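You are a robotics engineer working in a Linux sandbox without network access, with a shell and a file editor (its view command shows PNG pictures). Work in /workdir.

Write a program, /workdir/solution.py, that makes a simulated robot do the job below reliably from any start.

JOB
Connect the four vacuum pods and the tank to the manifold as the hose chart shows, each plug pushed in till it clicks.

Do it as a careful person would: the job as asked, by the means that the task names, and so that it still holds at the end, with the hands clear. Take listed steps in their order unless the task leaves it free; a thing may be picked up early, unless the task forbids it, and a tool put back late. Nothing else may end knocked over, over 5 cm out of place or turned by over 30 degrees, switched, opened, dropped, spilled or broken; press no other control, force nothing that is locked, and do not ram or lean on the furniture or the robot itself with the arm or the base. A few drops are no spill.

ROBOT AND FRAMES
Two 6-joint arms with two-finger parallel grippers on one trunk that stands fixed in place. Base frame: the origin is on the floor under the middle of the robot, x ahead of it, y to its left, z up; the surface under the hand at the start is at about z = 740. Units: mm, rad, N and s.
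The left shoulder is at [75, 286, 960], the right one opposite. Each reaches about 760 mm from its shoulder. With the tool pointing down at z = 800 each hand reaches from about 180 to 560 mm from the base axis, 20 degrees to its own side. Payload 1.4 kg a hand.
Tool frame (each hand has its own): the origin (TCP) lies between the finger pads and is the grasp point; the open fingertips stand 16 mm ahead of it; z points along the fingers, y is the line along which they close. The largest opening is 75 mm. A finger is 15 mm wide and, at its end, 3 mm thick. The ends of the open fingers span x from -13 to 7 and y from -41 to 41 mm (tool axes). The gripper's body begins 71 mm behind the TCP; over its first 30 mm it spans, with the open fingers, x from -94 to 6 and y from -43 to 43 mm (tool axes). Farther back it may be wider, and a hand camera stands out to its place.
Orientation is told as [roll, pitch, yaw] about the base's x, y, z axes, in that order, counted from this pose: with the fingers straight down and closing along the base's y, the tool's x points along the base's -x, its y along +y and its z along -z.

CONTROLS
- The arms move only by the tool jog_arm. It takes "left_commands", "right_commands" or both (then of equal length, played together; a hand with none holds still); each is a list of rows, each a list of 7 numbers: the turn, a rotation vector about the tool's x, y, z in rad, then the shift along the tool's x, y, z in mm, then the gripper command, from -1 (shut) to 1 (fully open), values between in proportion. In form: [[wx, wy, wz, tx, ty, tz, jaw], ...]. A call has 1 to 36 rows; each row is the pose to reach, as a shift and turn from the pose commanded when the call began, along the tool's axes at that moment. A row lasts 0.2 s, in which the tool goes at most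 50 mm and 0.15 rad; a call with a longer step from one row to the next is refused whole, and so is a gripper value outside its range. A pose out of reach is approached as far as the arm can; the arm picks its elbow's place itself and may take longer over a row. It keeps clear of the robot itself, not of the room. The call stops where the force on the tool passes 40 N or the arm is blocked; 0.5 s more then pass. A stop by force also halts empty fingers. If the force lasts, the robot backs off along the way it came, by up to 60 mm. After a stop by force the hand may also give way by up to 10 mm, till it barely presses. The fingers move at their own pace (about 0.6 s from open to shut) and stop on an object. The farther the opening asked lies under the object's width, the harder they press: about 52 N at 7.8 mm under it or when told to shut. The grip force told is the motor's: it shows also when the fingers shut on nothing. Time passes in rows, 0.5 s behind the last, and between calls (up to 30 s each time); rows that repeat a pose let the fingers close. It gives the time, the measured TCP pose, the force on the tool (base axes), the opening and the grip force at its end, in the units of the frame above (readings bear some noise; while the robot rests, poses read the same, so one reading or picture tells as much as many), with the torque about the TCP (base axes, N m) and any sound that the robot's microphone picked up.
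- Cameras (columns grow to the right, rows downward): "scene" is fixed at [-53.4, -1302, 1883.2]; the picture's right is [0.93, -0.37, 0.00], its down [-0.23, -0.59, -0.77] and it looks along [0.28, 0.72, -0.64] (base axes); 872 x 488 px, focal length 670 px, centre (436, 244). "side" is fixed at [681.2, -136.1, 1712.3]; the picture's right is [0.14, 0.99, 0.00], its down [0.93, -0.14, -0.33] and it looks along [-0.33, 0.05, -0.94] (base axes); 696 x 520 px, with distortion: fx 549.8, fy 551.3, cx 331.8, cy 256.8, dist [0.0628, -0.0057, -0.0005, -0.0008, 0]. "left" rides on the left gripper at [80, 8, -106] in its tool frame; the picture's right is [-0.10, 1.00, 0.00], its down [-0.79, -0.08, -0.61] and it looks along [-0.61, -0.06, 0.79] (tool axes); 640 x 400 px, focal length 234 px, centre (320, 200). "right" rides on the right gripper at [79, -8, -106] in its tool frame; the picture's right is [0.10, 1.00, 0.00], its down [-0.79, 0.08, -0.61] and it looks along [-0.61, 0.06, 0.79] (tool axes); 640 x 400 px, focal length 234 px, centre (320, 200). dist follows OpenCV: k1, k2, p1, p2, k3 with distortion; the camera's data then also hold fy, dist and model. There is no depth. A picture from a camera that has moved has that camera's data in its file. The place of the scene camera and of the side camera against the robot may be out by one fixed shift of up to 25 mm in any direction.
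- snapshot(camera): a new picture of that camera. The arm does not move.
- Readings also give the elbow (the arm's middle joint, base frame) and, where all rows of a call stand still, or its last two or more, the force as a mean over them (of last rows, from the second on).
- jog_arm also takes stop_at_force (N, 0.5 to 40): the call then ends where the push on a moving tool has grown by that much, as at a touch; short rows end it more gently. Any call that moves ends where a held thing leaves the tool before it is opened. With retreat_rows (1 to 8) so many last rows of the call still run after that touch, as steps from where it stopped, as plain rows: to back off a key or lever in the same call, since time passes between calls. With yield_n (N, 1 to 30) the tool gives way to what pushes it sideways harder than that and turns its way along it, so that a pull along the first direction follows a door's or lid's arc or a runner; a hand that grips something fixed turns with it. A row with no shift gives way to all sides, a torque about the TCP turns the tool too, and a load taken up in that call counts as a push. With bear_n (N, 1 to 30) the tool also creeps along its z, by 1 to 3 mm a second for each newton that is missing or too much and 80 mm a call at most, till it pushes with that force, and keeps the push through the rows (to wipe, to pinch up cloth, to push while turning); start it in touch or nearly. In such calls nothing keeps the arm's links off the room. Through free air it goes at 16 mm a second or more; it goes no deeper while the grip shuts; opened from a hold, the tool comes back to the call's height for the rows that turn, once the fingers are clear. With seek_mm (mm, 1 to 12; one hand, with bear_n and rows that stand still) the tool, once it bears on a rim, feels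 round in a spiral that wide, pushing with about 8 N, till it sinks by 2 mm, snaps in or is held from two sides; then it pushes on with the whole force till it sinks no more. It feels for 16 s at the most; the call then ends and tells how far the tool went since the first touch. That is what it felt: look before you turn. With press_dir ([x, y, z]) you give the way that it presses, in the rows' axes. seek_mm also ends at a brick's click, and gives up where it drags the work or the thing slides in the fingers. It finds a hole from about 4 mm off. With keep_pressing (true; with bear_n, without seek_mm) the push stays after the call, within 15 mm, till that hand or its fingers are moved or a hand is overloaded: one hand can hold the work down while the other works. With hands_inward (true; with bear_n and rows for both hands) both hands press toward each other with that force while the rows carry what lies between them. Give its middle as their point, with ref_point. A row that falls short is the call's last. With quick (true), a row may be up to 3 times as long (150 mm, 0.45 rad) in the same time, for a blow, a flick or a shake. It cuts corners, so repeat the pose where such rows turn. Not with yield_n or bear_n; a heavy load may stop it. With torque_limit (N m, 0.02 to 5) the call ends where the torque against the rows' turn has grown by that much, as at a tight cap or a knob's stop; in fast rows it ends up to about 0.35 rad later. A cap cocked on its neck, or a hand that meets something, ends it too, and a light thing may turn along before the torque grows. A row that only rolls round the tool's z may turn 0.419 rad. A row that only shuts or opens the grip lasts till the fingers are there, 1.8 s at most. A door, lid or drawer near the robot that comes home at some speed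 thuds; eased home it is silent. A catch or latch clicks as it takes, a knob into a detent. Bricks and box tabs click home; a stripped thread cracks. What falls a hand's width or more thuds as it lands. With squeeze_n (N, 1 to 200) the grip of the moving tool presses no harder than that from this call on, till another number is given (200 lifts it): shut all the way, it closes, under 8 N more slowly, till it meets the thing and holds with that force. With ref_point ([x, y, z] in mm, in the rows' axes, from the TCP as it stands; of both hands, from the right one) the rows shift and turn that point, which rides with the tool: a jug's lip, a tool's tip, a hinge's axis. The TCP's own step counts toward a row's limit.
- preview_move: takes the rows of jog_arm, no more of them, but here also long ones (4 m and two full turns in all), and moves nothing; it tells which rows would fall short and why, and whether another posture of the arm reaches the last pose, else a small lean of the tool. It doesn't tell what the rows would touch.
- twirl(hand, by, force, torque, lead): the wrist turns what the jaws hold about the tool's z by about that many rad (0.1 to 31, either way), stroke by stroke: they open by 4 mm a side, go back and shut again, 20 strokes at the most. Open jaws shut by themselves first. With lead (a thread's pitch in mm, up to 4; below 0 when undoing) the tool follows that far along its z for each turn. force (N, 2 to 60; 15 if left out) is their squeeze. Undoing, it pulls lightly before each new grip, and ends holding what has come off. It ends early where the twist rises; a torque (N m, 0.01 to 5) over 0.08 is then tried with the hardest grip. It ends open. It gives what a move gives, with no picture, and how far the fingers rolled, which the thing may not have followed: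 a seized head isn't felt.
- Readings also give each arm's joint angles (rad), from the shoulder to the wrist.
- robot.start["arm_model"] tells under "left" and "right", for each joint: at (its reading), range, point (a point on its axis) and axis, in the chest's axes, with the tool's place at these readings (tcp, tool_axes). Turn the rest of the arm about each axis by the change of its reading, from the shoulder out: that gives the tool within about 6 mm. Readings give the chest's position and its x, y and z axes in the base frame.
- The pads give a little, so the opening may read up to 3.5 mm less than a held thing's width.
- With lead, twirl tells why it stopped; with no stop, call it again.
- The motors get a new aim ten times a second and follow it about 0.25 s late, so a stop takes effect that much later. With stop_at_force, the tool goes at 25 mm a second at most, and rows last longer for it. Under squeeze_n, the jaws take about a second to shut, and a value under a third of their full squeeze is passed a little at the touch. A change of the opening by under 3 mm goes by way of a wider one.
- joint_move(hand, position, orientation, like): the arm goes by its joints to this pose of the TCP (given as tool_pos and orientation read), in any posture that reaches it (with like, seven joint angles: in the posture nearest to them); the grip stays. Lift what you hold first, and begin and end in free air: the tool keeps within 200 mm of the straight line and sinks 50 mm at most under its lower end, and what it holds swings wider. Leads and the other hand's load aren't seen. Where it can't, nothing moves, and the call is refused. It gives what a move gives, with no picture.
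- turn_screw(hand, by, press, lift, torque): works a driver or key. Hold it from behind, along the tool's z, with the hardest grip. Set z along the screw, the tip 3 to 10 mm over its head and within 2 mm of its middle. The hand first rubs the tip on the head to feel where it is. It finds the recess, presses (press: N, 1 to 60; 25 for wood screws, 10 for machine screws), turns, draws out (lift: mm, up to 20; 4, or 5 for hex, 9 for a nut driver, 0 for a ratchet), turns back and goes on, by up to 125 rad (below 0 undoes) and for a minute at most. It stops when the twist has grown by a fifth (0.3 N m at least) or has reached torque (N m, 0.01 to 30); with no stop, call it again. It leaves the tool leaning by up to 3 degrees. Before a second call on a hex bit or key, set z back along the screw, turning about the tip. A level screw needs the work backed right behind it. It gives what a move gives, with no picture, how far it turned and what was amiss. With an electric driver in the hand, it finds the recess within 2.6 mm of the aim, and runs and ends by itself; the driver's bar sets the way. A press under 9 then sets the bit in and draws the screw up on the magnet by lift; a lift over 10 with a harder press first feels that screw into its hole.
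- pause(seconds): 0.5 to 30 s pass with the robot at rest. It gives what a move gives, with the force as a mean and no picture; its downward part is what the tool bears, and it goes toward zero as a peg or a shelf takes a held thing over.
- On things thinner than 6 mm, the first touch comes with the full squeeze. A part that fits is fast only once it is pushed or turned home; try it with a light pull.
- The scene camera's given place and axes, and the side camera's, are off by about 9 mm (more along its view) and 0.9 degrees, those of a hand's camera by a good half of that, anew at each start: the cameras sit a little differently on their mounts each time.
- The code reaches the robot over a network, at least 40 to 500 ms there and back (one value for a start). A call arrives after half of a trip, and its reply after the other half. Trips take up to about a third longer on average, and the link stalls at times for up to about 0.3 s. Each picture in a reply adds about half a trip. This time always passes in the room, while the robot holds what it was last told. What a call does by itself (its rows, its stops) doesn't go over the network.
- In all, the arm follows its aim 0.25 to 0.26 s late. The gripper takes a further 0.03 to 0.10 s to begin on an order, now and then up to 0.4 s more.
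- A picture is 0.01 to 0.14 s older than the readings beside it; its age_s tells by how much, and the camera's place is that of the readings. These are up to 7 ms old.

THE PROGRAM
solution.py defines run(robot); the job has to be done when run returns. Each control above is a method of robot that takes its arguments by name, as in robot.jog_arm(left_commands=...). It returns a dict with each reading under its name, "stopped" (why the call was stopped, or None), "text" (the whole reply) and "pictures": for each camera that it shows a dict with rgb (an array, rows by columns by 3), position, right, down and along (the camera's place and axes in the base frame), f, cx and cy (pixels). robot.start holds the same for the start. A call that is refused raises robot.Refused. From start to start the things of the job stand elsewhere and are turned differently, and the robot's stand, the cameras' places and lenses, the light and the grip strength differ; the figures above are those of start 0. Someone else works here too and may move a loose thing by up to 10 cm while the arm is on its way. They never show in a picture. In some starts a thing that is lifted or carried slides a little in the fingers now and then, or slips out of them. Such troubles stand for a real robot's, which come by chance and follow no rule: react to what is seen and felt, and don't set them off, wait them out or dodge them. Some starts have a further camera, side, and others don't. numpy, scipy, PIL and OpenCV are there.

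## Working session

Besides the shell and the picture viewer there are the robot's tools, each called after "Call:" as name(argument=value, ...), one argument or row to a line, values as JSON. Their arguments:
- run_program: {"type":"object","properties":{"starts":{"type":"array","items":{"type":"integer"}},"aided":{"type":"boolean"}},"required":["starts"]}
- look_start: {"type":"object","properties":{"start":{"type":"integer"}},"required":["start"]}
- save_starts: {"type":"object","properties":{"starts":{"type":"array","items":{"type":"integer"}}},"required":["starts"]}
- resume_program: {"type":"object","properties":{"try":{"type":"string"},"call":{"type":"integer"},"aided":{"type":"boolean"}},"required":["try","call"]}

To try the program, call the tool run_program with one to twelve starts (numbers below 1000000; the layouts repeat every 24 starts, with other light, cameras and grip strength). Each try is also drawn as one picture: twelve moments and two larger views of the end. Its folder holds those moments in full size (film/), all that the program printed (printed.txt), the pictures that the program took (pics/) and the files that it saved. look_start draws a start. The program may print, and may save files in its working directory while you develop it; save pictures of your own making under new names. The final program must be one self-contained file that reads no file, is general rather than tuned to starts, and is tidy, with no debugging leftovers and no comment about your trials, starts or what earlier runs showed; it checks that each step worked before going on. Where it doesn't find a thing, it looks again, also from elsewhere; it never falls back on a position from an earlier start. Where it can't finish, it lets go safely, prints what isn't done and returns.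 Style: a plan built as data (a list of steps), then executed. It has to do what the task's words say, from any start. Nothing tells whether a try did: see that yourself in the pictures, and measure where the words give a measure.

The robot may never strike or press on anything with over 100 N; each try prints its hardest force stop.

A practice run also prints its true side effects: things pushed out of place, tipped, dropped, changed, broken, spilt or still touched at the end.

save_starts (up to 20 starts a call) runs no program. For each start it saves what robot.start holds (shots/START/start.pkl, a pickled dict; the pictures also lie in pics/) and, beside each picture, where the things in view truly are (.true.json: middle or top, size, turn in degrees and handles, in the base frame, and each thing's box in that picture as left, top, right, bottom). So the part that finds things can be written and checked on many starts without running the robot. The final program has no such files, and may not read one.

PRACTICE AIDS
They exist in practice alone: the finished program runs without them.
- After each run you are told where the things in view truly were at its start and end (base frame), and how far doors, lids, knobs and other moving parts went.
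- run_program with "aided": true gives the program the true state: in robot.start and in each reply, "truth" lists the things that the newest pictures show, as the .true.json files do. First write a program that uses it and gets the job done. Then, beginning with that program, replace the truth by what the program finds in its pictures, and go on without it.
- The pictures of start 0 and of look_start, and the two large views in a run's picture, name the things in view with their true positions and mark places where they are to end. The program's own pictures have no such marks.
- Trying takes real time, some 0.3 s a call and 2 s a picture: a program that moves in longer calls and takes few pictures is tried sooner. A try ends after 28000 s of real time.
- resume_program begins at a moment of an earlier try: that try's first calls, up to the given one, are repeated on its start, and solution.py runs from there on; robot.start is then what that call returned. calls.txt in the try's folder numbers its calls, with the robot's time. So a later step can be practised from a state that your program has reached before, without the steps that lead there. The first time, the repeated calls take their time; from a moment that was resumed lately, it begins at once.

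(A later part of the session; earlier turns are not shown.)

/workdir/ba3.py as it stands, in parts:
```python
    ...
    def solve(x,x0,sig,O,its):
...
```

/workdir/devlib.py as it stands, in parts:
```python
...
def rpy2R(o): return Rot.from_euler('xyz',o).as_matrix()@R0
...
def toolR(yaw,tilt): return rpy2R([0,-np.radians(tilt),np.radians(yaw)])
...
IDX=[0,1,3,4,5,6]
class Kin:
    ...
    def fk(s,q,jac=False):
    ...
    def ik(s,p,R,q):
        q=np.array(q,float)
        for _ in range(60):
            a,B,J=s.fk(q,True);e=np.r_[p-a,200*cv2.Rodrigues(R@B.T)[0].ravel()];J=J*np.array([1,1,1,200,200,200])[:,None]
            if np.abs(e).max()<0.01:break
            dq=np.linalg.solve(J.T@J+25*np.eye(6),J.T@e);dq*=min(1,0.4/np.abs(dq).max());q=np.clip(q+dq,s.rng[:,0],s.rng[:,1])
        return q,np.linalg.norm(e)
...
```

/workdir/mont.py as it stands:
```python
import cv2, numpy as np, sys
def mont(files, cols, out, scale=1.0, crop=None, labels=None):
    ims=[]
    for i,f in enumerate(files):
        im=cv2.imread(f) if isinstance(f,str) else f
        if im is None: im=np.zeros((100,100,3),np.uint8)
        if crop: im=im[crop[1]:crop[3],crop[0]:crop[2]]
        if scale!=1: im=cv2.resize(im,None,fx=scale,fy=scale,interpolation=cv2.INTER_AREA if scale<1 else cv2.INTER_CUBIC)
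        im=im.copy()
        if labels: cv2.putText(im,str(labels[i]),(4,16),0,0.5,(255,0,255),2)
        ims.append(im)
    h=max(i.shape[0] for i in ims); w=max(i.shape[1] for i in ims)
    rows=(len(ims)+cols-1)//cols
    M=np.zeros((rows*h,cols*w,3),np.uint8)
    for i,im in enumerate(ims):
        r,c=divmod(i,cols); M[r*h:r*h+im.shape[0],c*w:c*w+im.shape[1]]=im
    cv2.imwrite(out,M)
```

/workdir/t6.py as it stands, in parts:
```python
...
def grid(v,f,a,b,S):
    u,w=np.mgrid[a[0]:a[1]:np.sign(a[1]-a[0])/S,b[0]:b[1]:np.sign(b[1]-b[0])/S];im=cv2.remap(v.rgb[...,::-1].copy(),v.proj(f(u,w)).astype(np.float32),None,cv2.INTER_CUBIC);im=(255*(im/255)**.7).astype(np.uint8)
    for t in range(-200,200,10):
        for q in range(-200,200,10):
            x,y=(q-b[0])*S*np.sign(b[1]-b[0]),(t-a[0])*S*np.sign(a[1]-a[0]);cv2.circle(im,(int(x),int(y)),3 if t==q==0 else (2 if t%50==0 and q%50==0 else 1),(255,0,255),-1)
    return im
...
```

```bash
cd /workdir && cat > arm1.py <<'E'
from devlib import *
D=np.array([1.5,5,5,10,8,9])*1e-3; KP=np.array([80,80,80,10,10,10.])
class A:
    def __init__(s,robot,side,K,cmd=None):
        s.r=robot;s.side=side;s.K=K;s.jaw=-1;s.log=[];s.read(robot.start)
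        s.aim=s.q.copy() if cmd is None else K.ik(*cmd,s.q)[0];s.slack=np.zeros(6)
    def read(s,r):
        s.last=r;s.p=np.array(r[s.side+'_tool_pos']);s.R=rpy2R(r[s.side+'_orientation'])
        s.q=s.K.ik(s.p,s.R,np.array(r[s.side+'_joint angles'])[IDX])[0]
    def play(s,qs,**kw):
        p0,R0=s.K.fk(s.aim);rows=[];q0=s.q;a0=s.aim
        for q in qs:
            p,R=s.K.fk(q);rows.append([float(x) for x in(*Rot.from_matrix(R0.T@R).as_rotvec(),*(R0.T@(p-p0)),s.jaw)])
            s.slack=np.clip(s.slack+q-s.aim,-D,D);s.aim=q
        s.read(s.r.jog_arm(**{s.side+'_commands':rows},**kw))
        if s.last['stopped']: s.aim=s.q.copy();s.slack*=0;print('STOP',s.last['stopped'])
        s.log.append((a0,q0,np.array(qs),s.q,s.last['t']))
    def ramp(s,q,hold=0,step=20,rstep=.06):
        p,R=s.K.fk(q);p0,R0=s.K.fk(s.aim);n=int(max(np.linalg.norm(p-p0)/step,Rot.from_matrix(R0.T@R).magnitude()/rstep))+1
        s.play([s.aim+(q-s.aim)*k/n for k in range(1,n+1)]+[q]*hold)
    def step(s,qt,hold=0,g=1.):
        e=qt-s.q;mv=np.abs(e)>np.array([.3,.4,.4,1,1,3])*1e-3
        s.ramp(s.aim+np.where(mv,e+g*(D*np.sign(e)-s.slack),0),hold)
    def dith(s,qt,n=6):
        c=s.aim-s.slack+qt-s.q
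        s.play([c+D*a*(-1)**k for k,a in enumerate(np.linspace(2,.6,n))]+[c]);s.slack*=0
    def plug(s):
        return [(t['centre'],t['tilt']) for t in s.last['truth'] if t['name']=='red hose plug' and t['centre'][0]>450]
E
cat > solution.py <<'E'
import sys; sys.path.insert(0,'/workdir')
from arm1 import *
np.set_printoptions(suppress=True,linewidth=200,precision=1)
sys.stdout=open('log.txt','w',1)
def run(robot):
    st=pickle.load(open('/workdir/shots/0/start.pkl','rb'));K=Kin(st,'right')
    r=robot.jog_arm(right_commands=[[0,0,0,0,0,0,-1]])
    robot.start={**robot.start,**r}
    a=A(robot,'right',K);a.aim=K.ik(np.array([478.,-269.4,781.5]),toolR(0,30),a.q)[0]
    robot.snapshot(camera='right')
    p0,R0=a.p,a.R;rng=np.random.default_rng(0);print(p0,a.q,(a.aim-a.q)*1000)
    for mode in('h0','h2','d'):
        for k in range(8):
            t=p0+rng.uniform(-4,4,3);qt=K.ik(t,R0,a.q)[0];o=[]
            for i in range(3):
                a.dith(qt) if mode=='d' else a.step(qt,int(mode[1]))
                o.append(a.p-t)
            t0=a.p;a.read(robot.pause(seconds=1.5))
            print(mode,*o,'drift',a.p-t0,(a.q-qt)*1000,a.last['t'])
    pickle.dump(a.log,open('L.pkl','wb'))
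E
grep -n "go(" runs/006_start0/solution.py | tail -12
```

```text
19:    r=R.go(jaw=-1);print(r['text']);shot(R)
20:    R.go(R.p+[0,0,50],hold=1);shot(R)
```

Call:
resume_program(
  try="006_start0",
  call=22,
  aided=true,
)

```text
start 0: the program ran to its end; ended at 182 s after 98 calls; force stops 0; side effects: vh red plug b is still touched; picture: runs/009_start0/film.png
truly, at the start (base frame, mm): red hose middle [384.0, -190.0, 746.0]; red hose plug middle [330.0, 63.0, 748.0], turned -66.0 degrees; red hose plug middle [397.0, -451.0, 747.0], turned 107.0 degrees; yellow hose middle [265.0, -76.0, 744.0]; yellow hose plug middle [246.0, 185.0, 747.0], turned 17.0 degrees; yellow hose plug middle [285.0, -337.0, 747.0], turned 152.0 degrees; green hose middle [449.0, -162.0, 746.0]; green hose plug middle [486.0, 97.0, 747.0], turned 95.0 degrees; green hose plug middle [439.0, -422.0, 747.0], turned 82.0 degrees; blue hose middle [414.0, -31.0, 744.0]; blue hose plug middle [370.0, 227.0, 747.0], turned 100.0 degrees; blue hose plug middle [489.0, -280.0, 747.0], turned 139.0 degrees; black hose middle [387.0, 11.0, 746.0]; black hose plug middle [474.0, 256.0, 747.0], turned 45.0 degrees; black hose plug middle [330.0, -241.0, 747.0], turned 156.0 degrees; hose chart middle [765.0, -195.0, 873.0], turned -85.0 degrees
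truly, at the end (base frame, mm): red hose middle [343.0, -104.0, 750.0]; red hose plug middle [350.0, 142.0, 747.0], turned 13.0 degrees; red hose plug middle [480.0, -271.0, 769.0], turned 173.0 degrees; yellow hose middle [265.0, -76.0, 744.0]; yellow hose plug middle [246.0, 185.0, 747.0], turned 17.0 degrees; yellow hose plug middle [285.0, -337.0, 747.0], turned 152.0 degrees; green hose middle [450.0, -162.0, 746.0]; green hose plug middle [486.0, 97.0, 747.0], turned 92.0 degrees; green hose plug middle [439.0, -423.0, 747.0], turned 82.0 degrees; blue hose middle [416.0, -32.0, 744.0]; blue hose plug middle [370.0, 226.0, 747.0], turned 89.0 degrees; blue hose plug middle [491.0, -281.0, 747.0], turned 127.0 degrees; black hose middle [391.0, 9.0, 746.0]; black hose plug middle [474.0, 257.0, 747.0], turned 65.0 degrees; black hose plug middle [326.0, -244.0, 747.0], turned 68.0 degrees; hose chart middle [765.0, -195.0, 873.0], turned -85.0 degrees
```

```bash
cd /workdir; cat runs/009_start0/log.txt
```

```text
[ 475.5 -272.3  777.7] [ 0.1  0.5  2.1 -0.   1.6  0. ] [  3.1   3.1 -33.9  46.3  -2.2  23.9]
h0 [ 3.3  0.8 -0.3] [2.3 0.3 0.3] [ 0.9 -0.6  0.8] drift [-0.9 -0.3 -0.2] [-0.7 -0.5 -3.9  7.6  4.1  2.1] 33.4
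h0 [-4.9 -0.  -2.9] [ 3.5 -0.3  1.9] [-1.7  1.  -0.6] drift [-0.1  0.1 -0.1] [ 2.2  0.7 -1.6  9.9 -0.9  4.8] 38.1
h0 [ 1.3 -0.8  1.1] [ 1.1  0.6 -0.1] [-2.1 -0.5 -1.1] drift [-0.4  0.1 -0.1] [-2.7 -0.3  3.8  4.3 -5.3  0.5] 42.9
h0 [1.  1.5 0.4] [ 1.  -0.9  1.1] [1.1 0.5 0.4] drift [-0.1  0.  -0.1] [ 1.   1.3 -2.9 -0.4 -0.4 -2.6] 47.6
h0 [-2.4 -1.  -1. ] [2.9 1.8 2. ] [-3.7 -2.1 -2.1] drift [-0.4 -0.3  0.1] [-4.8 -3.1 13.6 -3.6 -0.2 -3.1] 52.5
h0 [-1.2  0.7 -0.4] [ 3.8 -0.3  1.9] [-3.2 -0.  -2.2] drift [0.2 0.  0.3] [ 1.2 -1.5 12.2 -7.5  2.   2. ] 57.3
h0 [2.7 0.4 1.4] [ 0.6 -0.2  0.4] [ 0.1  0.4 -0. ] drift [-0.3 -0.1 -0.1] [ 1.   1.1 -2.7  4.8  1.9  5.3] 62.0
h0 [-3.2  0.1 -1.3] [2.5 0.1 1.6] [-4.2 -0.4 -2.9] drift [ 0.  -0.3 -0.1] [ 0.2 -0.3 14.1 -6.6  3.3  3. ] 66.8
h2 [3.5 1.5 2.4] [-1.6 -1.2 -1.9] [2.4 1.7 1.3] drift [0.3 0.  0.3] [ 3.5  0.5 -6.7 -0.6  2.3  9.7] 72.8
h2 [-0.6 -0.4 -0.6] [ 1.6 -1.5  1.5] [-1.1  0.5 -0.4] drift [0. 0. 0.] [ 2.   1.3 -3.8 10.5  0.6 -3.2] 78.7
h2 [-1.4 -0.2 -1.4] [-1.1  1.3 -0.3] [ 2.  -1.8  1.1] drift [0.1 0.  0. ] [-1.6  0.2 -3.7 -2.2  7.4 -1.5] 84.7
h2 [-3.8  0.5 -1. ] [3.1 0.1 1.3] [-1.3 -0.3 -0.9] drift [0. 0. 0.] [-0.7  0.1  3.5 -0.7 -1.5 -3.9] 90.7
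h2 [-1.5  1.  -0.9] [ 2.4 -0.9  1.4] [-2.   0.1 -1.3] drift [-0.1  0.   0. ] [ 0.9 -1.4  8.7 -5.3 -0.2 -3.4] 96.6
h2 [-0.3 -0.6 -1.2] [0.5 1.  0.4] [ 1.4 -0.7  0.8] drift [0.1 0.  0. ] [-2.4  0.9 -5.3  2.3 -1.6 -1.3] 102.6
h2 [-0.3  0.3  0.2] [ 1.3 -0.2  0.8] [-2.   0.8 -1.8] drift [-0.3 -0.2 -0.2] [ 0.7  3.5  0.6  5.7 -4.1 -4.4] 108.5
h2 [ 2.2 -1.1  3.4] [-2.9  1.  -2.5] [ 3.1 -0.3  2.9] drift [0.  0.  0.2] [  0.2  -2.4 -10.3   6.8   3.3  -1.7] 114.5
d [-2.7 -1.7 -3.2] [2.9 0.8 1.7] [-0.5  1.1 -0.2] drift [-0.1  0.1  0. ] [ 2.4  0.4 -1.1  3.7 -0.4  4.8] 122.9
d [-1.7 -1.2  0. ] [ 2.5 -0.2  1.2] [ 1.4  0.1 -0.1] drift [ 0.1  0.  -0.1] [ 0.6  3.1 -2.5 -4.5  1.5 -1.3] 131.3
d [-3.3 -0.1 -2.1] [0.8 0.6 1.1] [-0.5 -0.2 -0.9] drift [-1.8 -0.4 -0.5] [-0.8  0.4  4.   2.7  0.8  0.4] 139.6
d [-0.1  0.9  0.5] [3.  0.5 1.5] [ 0.7 -0.5 -0.1] drift [ 0.  -0.1 -0.1] [ -1.7  -0.9   7.3 -15.4   0.    0.9] 148.0
d [ 0.8 -0.1 -0.2] [-0.6 -0.8  1. ] [-0.2 -0.2  0.3] drift [-0.5  0.5 -0.3] [ 1.6 -1.4  2.2  0.3  1.8 -0.3] 156.4
d [ 0.1  0.  -0.1] [-3.1 -0.2 -2.6] [-0.6  0.6  0.2] drift [0. 0. 0.] [ 1.6 -3.   5.  -3.9  1.   3.1] 164.8
d [ 0.3 -0.7 -0.8] [0.1 0.8 0.2] [-0.9 -0.5 -0.4] drift [0.5 0.  0.5] [-0.2 -1.7  2.9 -2.   3.5  4.1] 173.3
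d [ 2.3 -0.1  1.8] [ 1.  -0.1  0.1] [ 0.4  0.4 -0.4] drift [0.2 0.  0.1] [ 1.3  2.9 -3.8  2.   1.6  1.1] 181.7
```

```bash
cd /workdir && python3 - <<'E'
import pickle,numpy as np,matplotlib
matplotlib.use('Agg');import matplotlib.pyplot as plt
L=pickle.load(open('runs/009_start0/L.pkl','rb'))
f,ax=plt.subplots(2,6,figsize=(18,7))
for j in range(6):
    for k,(a0,q0,qs,q1,t) in enumerate(L):
        c='r' if k<24 else 'b' if k<48 else 'g'
        ax[0,j].plot((q1-q0)[j]*1e3,(qs[-1]-q1)[j]*1e3,c+'.')
    ax[1,j].plot([l[2][-1][j]*1e3 for l in L[:48]],[l[3][j]*1e3 for l in L[:48]],'.-',lw=.5);ax[0,j].grid();ax[1,j].grid();ax[0,j].set_xlabel('dq');ax[0,j].set_ylabel('aim-q')
plt.tight_layout();plt.savefig('v/a.png',dpi=80)
E
ls -la --time-style=full-iso runs/005_start0/pics/003_right.png runs/005_start6/pics/003_right.png runs/005_start0/pics/070_left.png runs/005_start6/pics/070_left.png runs/005_start0/solution.py runs/005_start6/solution.py runs/005_start0/film.png runs/005_start6/film.png; tail -2 runs/005_start0/calls.txt | cut -c1-200
```

```text
-rw-r--r-- 1 agent agent 1471534 1970-01-01 00:00:00.000000000 +0000 runs/005_start0/film.png
-rw-r--r-- 1 agent agent  317710 1970-01-01 00:00:00.000000000 +0000 runs/005_start0/pics/003_right.png
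-rw-r--r-- 1 agent agent  346251 1970-01-01 00:00:00.000000000 +0000 runs/005_start0/pics/070_left.png
-rw-r--r-- 1 agent agent    1022 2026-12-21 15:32:31.720005278 +0000 runs/005_start0/solution.py
-rw-r--r-- 1 agent agent 1487463 1970-01-01 00:00:00.000000000 +0000 runs/005_start6/film.png
-rw-r--r-- 1 agent agent  304002 1970-01-01 00:00:00.000000000 +0000 runs/005_start6/pics/003_right.png
-rw-r--r-- 1 agent agent    1022 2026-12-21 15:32:36.295401813 +0000 runs/005_start6/solution.py
57 76.4 s jog_arm
58 76.5 s snapshotTraceback (most recent call last):
  File "<stdin>", line 1, in <module>
ModuleNotFoundError: No module named 'matplotlib'
ls: cannot access 'runs/005_start6/pics/070_left.png': No such file or directory
```

```bash
cd /workdir && ls -la --time-style=full-iso runs/ | tail -9; python3 - <<'E'
import pickle,numpy as np
from mont import *
L=pickle.load(open('runs/009_start0/L.pkl','rb'))
ims=[]
for j in range(6):
    im=np.full((330,400,3),255,np.uint8);E=np.array([(l[2][-1]-l[3])[j]*1e3 for l in L]);m=np.median(E)
    for g in range(-30,31,5):
        cv2.line(im,(200+g*6,0),(200+g*6,330),(220,)*3 if g else (0,0,0));cv2.line(im,(0,165-g*8),(400,165-g*8),(220,)*3 if g else (0,0,0))
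    for k,(a0,q0,qs,q1,t) in enumerate(L):
        c=(0,0,255) if k<24 else (255,0,0) if k<48 else (0,160,0)
        cv2.circle(im,(int(200+(q1-q0)[j]*6e3),int(165-(E[k]-m)*8)),3,c,-1)
    ims.append(im)
mont(ims,3,'v/a.png',labels=['j1','j2','j3','j4','j5','j6'])
E
```

```text
drwxr-xr-x  8 agent agent 4096 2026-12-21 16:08:49.681896967 +0000 ..
drwxr-xr-x  4 agent agent 4096 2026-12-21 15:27:47.357723379 +0000 003_start0
drwxr-xr-x  4 agent agent 4096 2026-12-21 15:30:42.677723379 +0000 004_start0
drwxr-xr-x  4 agent agent 4096 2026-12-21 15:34:17.161723379 +0000 005_start0
drwxr-xr-x  4 agent agent 4096 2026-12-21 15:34:32.209723379 +0000 005_start6
drwxr-xr-x  4 agent agent 4096 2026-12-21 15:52:00.745723379 +0000 006_start0
drwxr-xr-x  4 agent agent 4096 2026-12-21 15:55:55.549723379 +0000 007_start0
drwxr-xr-x  4 agent agent 4096 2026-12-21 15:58:39.369723379 +0000 008_start0
drwxr-xr-x  4 agent agent 4096 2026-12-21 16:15:03.873723379 +0000 009_start0
```

View /workdir/v/a.png

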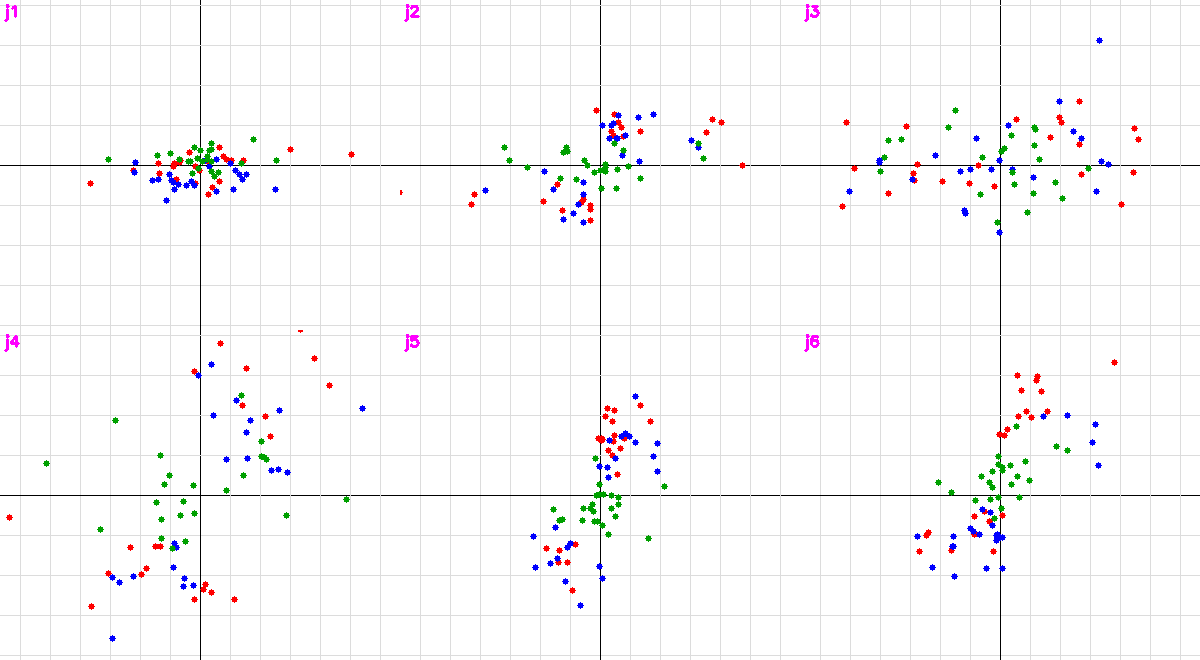

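```bash
cd /workdir && sed -i 's/^D=np.array(\[1.5,5,5,10,8,9\])/D=np.array([.8,4,2,10,8,8])/' arm1.py && cat > solution.py <<'E'
import sys; sys.path.insert(0,'/workdir')
from arm1 import *
np.set_printoptions(suppress=True,linewidth=200,precision=1)
sys.stdout=open('log.txt','w',1)
def run(robot):
    st=pickle.load(open('/workdir/shots/0/start.pkl','rb'));K=Kin(st,'right')
    r=robot.jog_arm(right_commands=[[0,0,0,0,0,0,-1]])
    robot.start={**robot.start,**r}
    a=A(robot,'right',K);a.aim=K.ik(np.array([478.,-269.4,781.5]),toolR(0,30),a.q)[0]
    robot.snapshot(camera='right')
    R0=a.R
    def show(n): print(n,a.p,np.degrees(Rot.from_matrix(a.R@R0.T).as_rotvec()),a.plug(),a.last.get('heard',''),a.last['t'])
    for dy,dz in[(0,0),(2.5,0),(0,2.5),(0,-2.5),(-4,0),(0,4.5)]:
        print('--',dy,dz)
        t=np.array([484,-268.7+dy,781.5+dz])
        for i in range(2): a.step(K.ik(t-[5-5*i,0,0],R0,a.q)[0],1,.8);show('pos')
        a.step(K.ik(t+[7,0,0],R0,a.q)[0],1,.8);show('touch')
        c=a.aim-a.slack;J=K.fk(a.q,True)[2][:3]/1000;snap=False
        for F in(2,4,6,9,12,15):
            a.ramp(c+J.T@[F,0,0]/KP+K.ik(a.p+[3,0,0],a.R,a.q)[0]-a.q,1,25,.1);show(F)
            if a.last.get('heard'): snap=True;break
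        a.ramp(c,1,30,.12);show(0)
        if snap:
            for F in(-3,-6,-9,-12,-15,-18):
                a.ramp(c+J.T@[F,0,0]/KP,1,25,.1);show(F)
                if a.last.get('heard'): break
            if not a.last.get('heard'): return
        a.ramp(c+K.ik(t-[12,0,0],R0,a.q)[0]-K.ik(t+[7,0,0],R0,a.q)[0],1);show('back')
E
```

```text
(no output)
```

Call:
resume_program(
  try="006_start0",
  call=22,
  aided=true,
)

```text
start 0: the program ran to its end; ended at 113 s after 68 calls; force stops 0; side effects: vh red plug b is still touched; picture: runs/010_start0/film.png
truly, at the start (base frame, mm): red hose middle [384.0, -190.0, 746.0]; red hose plug middle [330.0, 63.0, 748.0], turned -66.0 degrees; red hose plug middle [397.0, -451.0, 747.0], turned 107.0 degrees; yellow hose middle [265.0, -76.0, 744.0]; yellow hose plug middle [246.0, 185.0, 747.0], turned 17.0 degrees; yellow hose plug middle [285.0, -337.0, 747.0], turned 152.0 degrees; green hose middle [449.0, -162.0, 746.0]; green hose plug middle [486.0, 97.0, 747.0], turned 95.0 degrees; green hose plug middle [439.0, -422.0, 747.0], turned 82.0 degrees; blue hose middle [414.0, -31.0, 744.0]; blue hose plug middle [370.0, 227.0, 747.0], turned 100.0 degrees; blue hose plug middle [489.0, -280.0, 747.0], turned 139.0 degrees; black hose middle [387.0, 11.0, 746.0]; black hose plug middle [474.0, 256.0, 747.0], turned 45.0 degrees; black hose plug middle [330.0, -241.0, 747.0], turned 156.0 degrees; hose chart middle [765.0, -195.0, 873.0], turned -85.0 degrees
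truly, at the end (base frame, mm): red hose middle [349.0, -108.0, 757.0]; red hose plug middle [336.0, 136.0, 747.0], turned 5.0 degrees; red hose plug middle [503.0, -269.0, 776.0], turned 0.0 degrees; yellow hose middle [265.0, -76.0, 744.0]; yellow hose plug middle [246.0, 185.0, 747.0], turned 63.0 degrees; yellow hose plug middle [285.0, -337.0, 747.0], turned 108.0 degrees; green hose middle [485.0, -172.0, 746.0]; green hose plug middle [482.0, 88.0, 747.0], turned 113.0 degrees; green hose plug middle [445.0, -429.0, 747.0], turned 52.0 degrees; blue hose middle [432.0, -25.0, 744.0]; blue hose plug middle [365.0, 225.0, 747.0], turned 72.0 degrees; blue hose plug middle [511.0, -273.0, 747.0], turned 93.0 degrees; black hose middle [391.0, 9.0, 746.0]; black hose plug middle [474.0, 257.0, 747.0], turned 65.0 degrees; black hose plug middle [327.0, -244.0, 747.0], turned 96.0 degrees; hose chart middle [765.0, -195.0, 873.0], turned -85.0 degrees
```

```bash
cd /workdir; cat runs/010_start0/log.txt
```

```text
-- 0 0
pos [ 482.9 -268.   782.7] [-0.1 -0.8  0.3] [([490.0, -269.0, 771.0], 91)]  29.7
pos [ 482.4 -268.6  780.2] [0.  0.2 0.3] [([489.0, -269.0, 769.0], 90)]  30.8
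touch [ 490.7 -268.1  781.1] [-0.1  0.2  0.3] [([498.0, -269.0, 770.0], 90)]  31.8
2 [ 493.6 -268.4  783.9] [-0.2  0.1  0.2] [([499.0, -269.0, 772.0], 91)]  32.9
4 [ 494.8 -268.1  785.6] [-0.3  0.3  0.2] [([500.0, -269.0, 772.0], 90)]  34.1
6 [ 496.  -268.1  786.2] [-0.2  0.2  0.2] [([500.0, -269.0, 772.0], 90)]  35.1
9 [ 497.7 -268.1  788. ] [-0.3 -0.2  0.2] [([500.0, -269.0, 772.0], 90)]  36.4
12 [ 501.3 -268.9  791.5] [-0.2 -0.4  0.1] [([501.0, -269.0, 774.0], 84)]  37.7
15 [ 503.7 -269.4  793.6] [-0.1 -0.9  0. ] [([502.0, -269.0, 775.0], 82)]  39.0
0 [ 495.6 -267.6  785.4] [-0.2 -1.   0.3] [([502.0, -269.0, 774.0], 84)]  40.8
back [ 474.2 -269.2  779.6] [-0.2 -0.5  0.3] [([480.0, -271.0, 767.0], 84)]  41.9
-- 2.5 0
pos [ 476.2 -266.   782.5] [-0.3  0.7  0.3] [([482.0, -267.0, 770.0], 83)]  43.0
pos [ 486.  -266.3  782.2] [ 0.   0.1 -0.1] [([492.0, -266.0, 770.0], 83)]  44.0
touch [ 488.9 -265.5  781.1] [-0.1  0.1 -0.1] [([495.0, -266.0, 769.0], 83)]  45.1
2 [ 493.  -266.3  784.5] [ 0.1 -0.1 -0.1] [([498.0, -266.0, 772.0], 83)]  46.2
4 [ 493.6 -266.4  785.9] [ 0.1 -0.1 -0.3] [([498.0, -266.0, 772.0], 83)]  47.3
6 [ 495.  -266.5  787.4] [ 0.1 -0.3 -0.1] [([498.0, -266.0, 773.0], 83)]  48.3
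9 [ 496.7 -266.2  790.1] [ 0.1 -0.3 -0.3] [([498.0, -266.0, 774.0], 82)]  49.6
12 [ 498.3 -265.9  792.6] [-0.  -0.2 -0.2] [([498.0, -266.0, 776.0], 82)]  50.9
STOP stopped in row 3 (right hand): the arm was blocked; the commanded pose is now the measured one
15 [ 494.  -265.8  791.7] [-0.1  1.3 -0.1] [([498.0, -266.0, 778.0], 81)]  52.6
0 [ 491.9 -264.   787.6] [ 0.8  0.9 -1.6] [([497.0, -265.0, 775.0], 82)]  53.7
back [ 471.1 -264.1  786. ] [ 0.9  1.  -1.6] [([476.0, -266.0, 773.0], 82)]  54.8
-- 0 2.5
pos [ 479.4 -268.4  784.8] [ 0.2 -0.3 -0.2] [([485.0, -268.0, 772.0], 83)]  55.8
pos [ 485.8 -268.6  784.4] [-0.1 -0.3  0.2] [([492.0, -268.0, 772.0], 83)]  56.9
touch [ 491.6 -268.4  784.2] [-0.2  0.3  0.1] [([497.0, -268.0, 772.0], 83)]  58.0
2 [ 495.4 -270.2  787.3] [-0.2  0.3 -0.2] [([500.0, -269.0, 775.0], 83)]  59.0
4 [ 497.  -270.1  788.1] [-0.2  0.2 -0.2] [([501.0, -269.0, 775.0], 83)]  60.1
6 [ 498.1 -270.5  789.2] [-0.3  0.1 -0.2] [([501.0, -269.0, 775.0], 83)]  61.2
9 [ 500.  -270.1  791.1] [-0.1  0.1 -0.2] [([501.0, -269.0, 775.0], 82)]  62.5
12 [ 502.3 -270.1  794. ] [-0.1 -0.1 -0.2] [([501.0, -269.0, 776.0], 80)]  63.7
15 [ 504.5 -270.6  796.1] [-0.1 -0.4 -0.3] [([502.0, -269.0, 777.0], 77)]  65.0
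0 [ 393.4 -269.   764.5] [ 0.4 20.9  1.1] []  67.4
back [ 358.9 -273.6  768. ] [-0.7 24.9  0.9] []  68.4
-- 0 -2.5
pos [ 469.6 -271.1  772. ] [-0.9  1.5 -0.4] [([474.0, -271.0, 760.0], 78)]  70.9
pos [ 483.  -269.4  775.6] [-0.1  0.6 -0.2] [([488.0, -269.0, 763.0], 79)]  72.0
touch [ 488.  -268.6  774.9] [-0.1  0.6 -0.1] [([493.0, -268.0, 762.0], 79)]  73.0
2 [ 489.9 -268.8  775.1] [-0.1  1.3 -0.2] [([493.0, -268.0, 762.0], 78)]  74.1
4 [ 491.2 -269.3  775.8] [-0.1  1.6 -0.3] [([493.0, -268.0, 762.0], 78)]  75.2
6 [ 492.5 -269.6  776.7] [ 0.2  1.7 -0.3] [([493.0, -268.0, 762.0], 77)]  76.2
9 [ 494.7 -269.9  779.2] [ 0.3  2.1 -0.2] [([494.0, -268.0, 764.0], 77)]  77.5
12 [ 500.5 -269.1  782.6] [0.6 1.6 0.2] [([498.0, -267.0, 767.0], 76)]  78.8
STOP stopped in row 3 (right hand): the arm was blocked; the commanded pose is now the measured one
15 [ 495.4 -268.4  780.9] [0.7 3.1 0.2] [([498.0, -267.0, 767.0], 75)]  79.9
STOP stopped in row 6 (right hand): the arm was blocked; the commanded pose is now the measured one
0 [ 494.2 -268.2  778.4] [0.2 1.3 0.2] [([498.0, -267.0, 765.0], 77)]  82.0
STOP stopped in row 9 (right hand): the arm was blocked; the commanded pose is now the measured one
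back [ 493.2 -268.5  779.8] [ 0.5 -2.7  0.2] [([498.0, -267.0, 766.0], 81)]  85.0
-- -4 0
pos [ 483.6 -272.   783.7] [-0.  -1.2 -0.2] [([488.0, -271.0, 770.0], 80)]  86.0
pos [ 484.7 -273.3  782.7] [-0.  -0.1 -0.3] [([490.0, -273.0, 770.0], 79)]  87.1
touch [ 491.1 -272.8  782.2] [ 0.1 -0.3  0.1] [([496.0, -272.0, 769.0], 79)]  88.2
2 [ 494.2 -272.1  784.9] [-0.  -0.   0.1] [([498.0, -272.0, 772.0], 78)]  89.2
4 [ 495.4 -273.6  786.8] [ 0.1  0.1 -0.1] [([498.0, -272.0, 773.0], 78)]  90.3
6 [ 496.4 -273.5  788. ] [ 0.1 -0.1 -0.1] [([498.0, -272.0, 773.0], 78)]  91.4
9 [ 499.4 -271.8  790.9] [ 0.3 -0.3  0.2] [([500.0, -270.0, 775.0], 78)]  92.6
12 [ 502.4 -271.3  794. ] [ 0.5 -0.9  0.3] [([501.0, -270.0, 777.0], 78)]  93.9
15 [ 504.3 -271.1  795.8] [ 0.5 -1.2  0.3] [([502.0, -270.0, 777.0], 76)]  95.2
0 [ 406.  -274.9  764.6] [-0.4 17.7  0.7] []  97.5
back [ 362.8 -276.3  766.8] [-0.8 23.5  0.9] []  98.6
-- 0 4.5
pos [ 469.4 -268.6  776.3] [ 0.3  1.9 -0.2] [([474.0, -270.0, 763.0], 75)]  100.9
pos [ 486.3 -268.6  783.2] [ 0.1 -0.1 -0. ] [([491.0, -269.0, 771.0], 77)]  102.0
touch [ 492.2 -268.7  784.2] [-0.  -0.3 -0.1] [([497.0, -269.0, 771.0], 77)]  103.0
2 [ 494.5 -269.2  784.3] [-0.1  0.4 -0.2] [([498.0, -269.0, 771.0], 76)]  104.1
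4 [ 495.7 -268.5  784.7] [-0.1  0.5 -0.1] [([498.0, -269.0, 771.0], 76)]  105.2
6 [ 497.3 -269.6  785.9] [-0.1  1.  -0.2] [([498.0, -269.0, 771.0], 75)]  106.2
9 [ 499.  -270.2  787.7] [-0.1  0.9 -0.3] [([498.0, -269.0, 772.0], 75)]  107.5
12 [ 500.8 -270.2  789.8] [-0.1  1.3 -0.3] [([499.0, -269.0, 773.0], 74)]  108.8
STOP stopped in row 3 (right hand): the arm was blocked; the commanded pose is now the measured one
15 [ 499.8 -270.7  791.3] [ 0.   2.2 -0.4] [([502.0, -269.0, 778.0], 75)]  110.1
0 [ 504.1 -270.   792.1] [-0.4 -1.4 -0.2] [([503.0, -269.0, 776.0], 78)]  111.8
STOP stopped in row 1 (right hand): the arm was blocked; the commanded pose is now the measured one
back [ 499.5 -270.   789.9] [-0.4 -0.4 -0.3] [([503.0, -269.0, 776.0], 78)]  112.6
```

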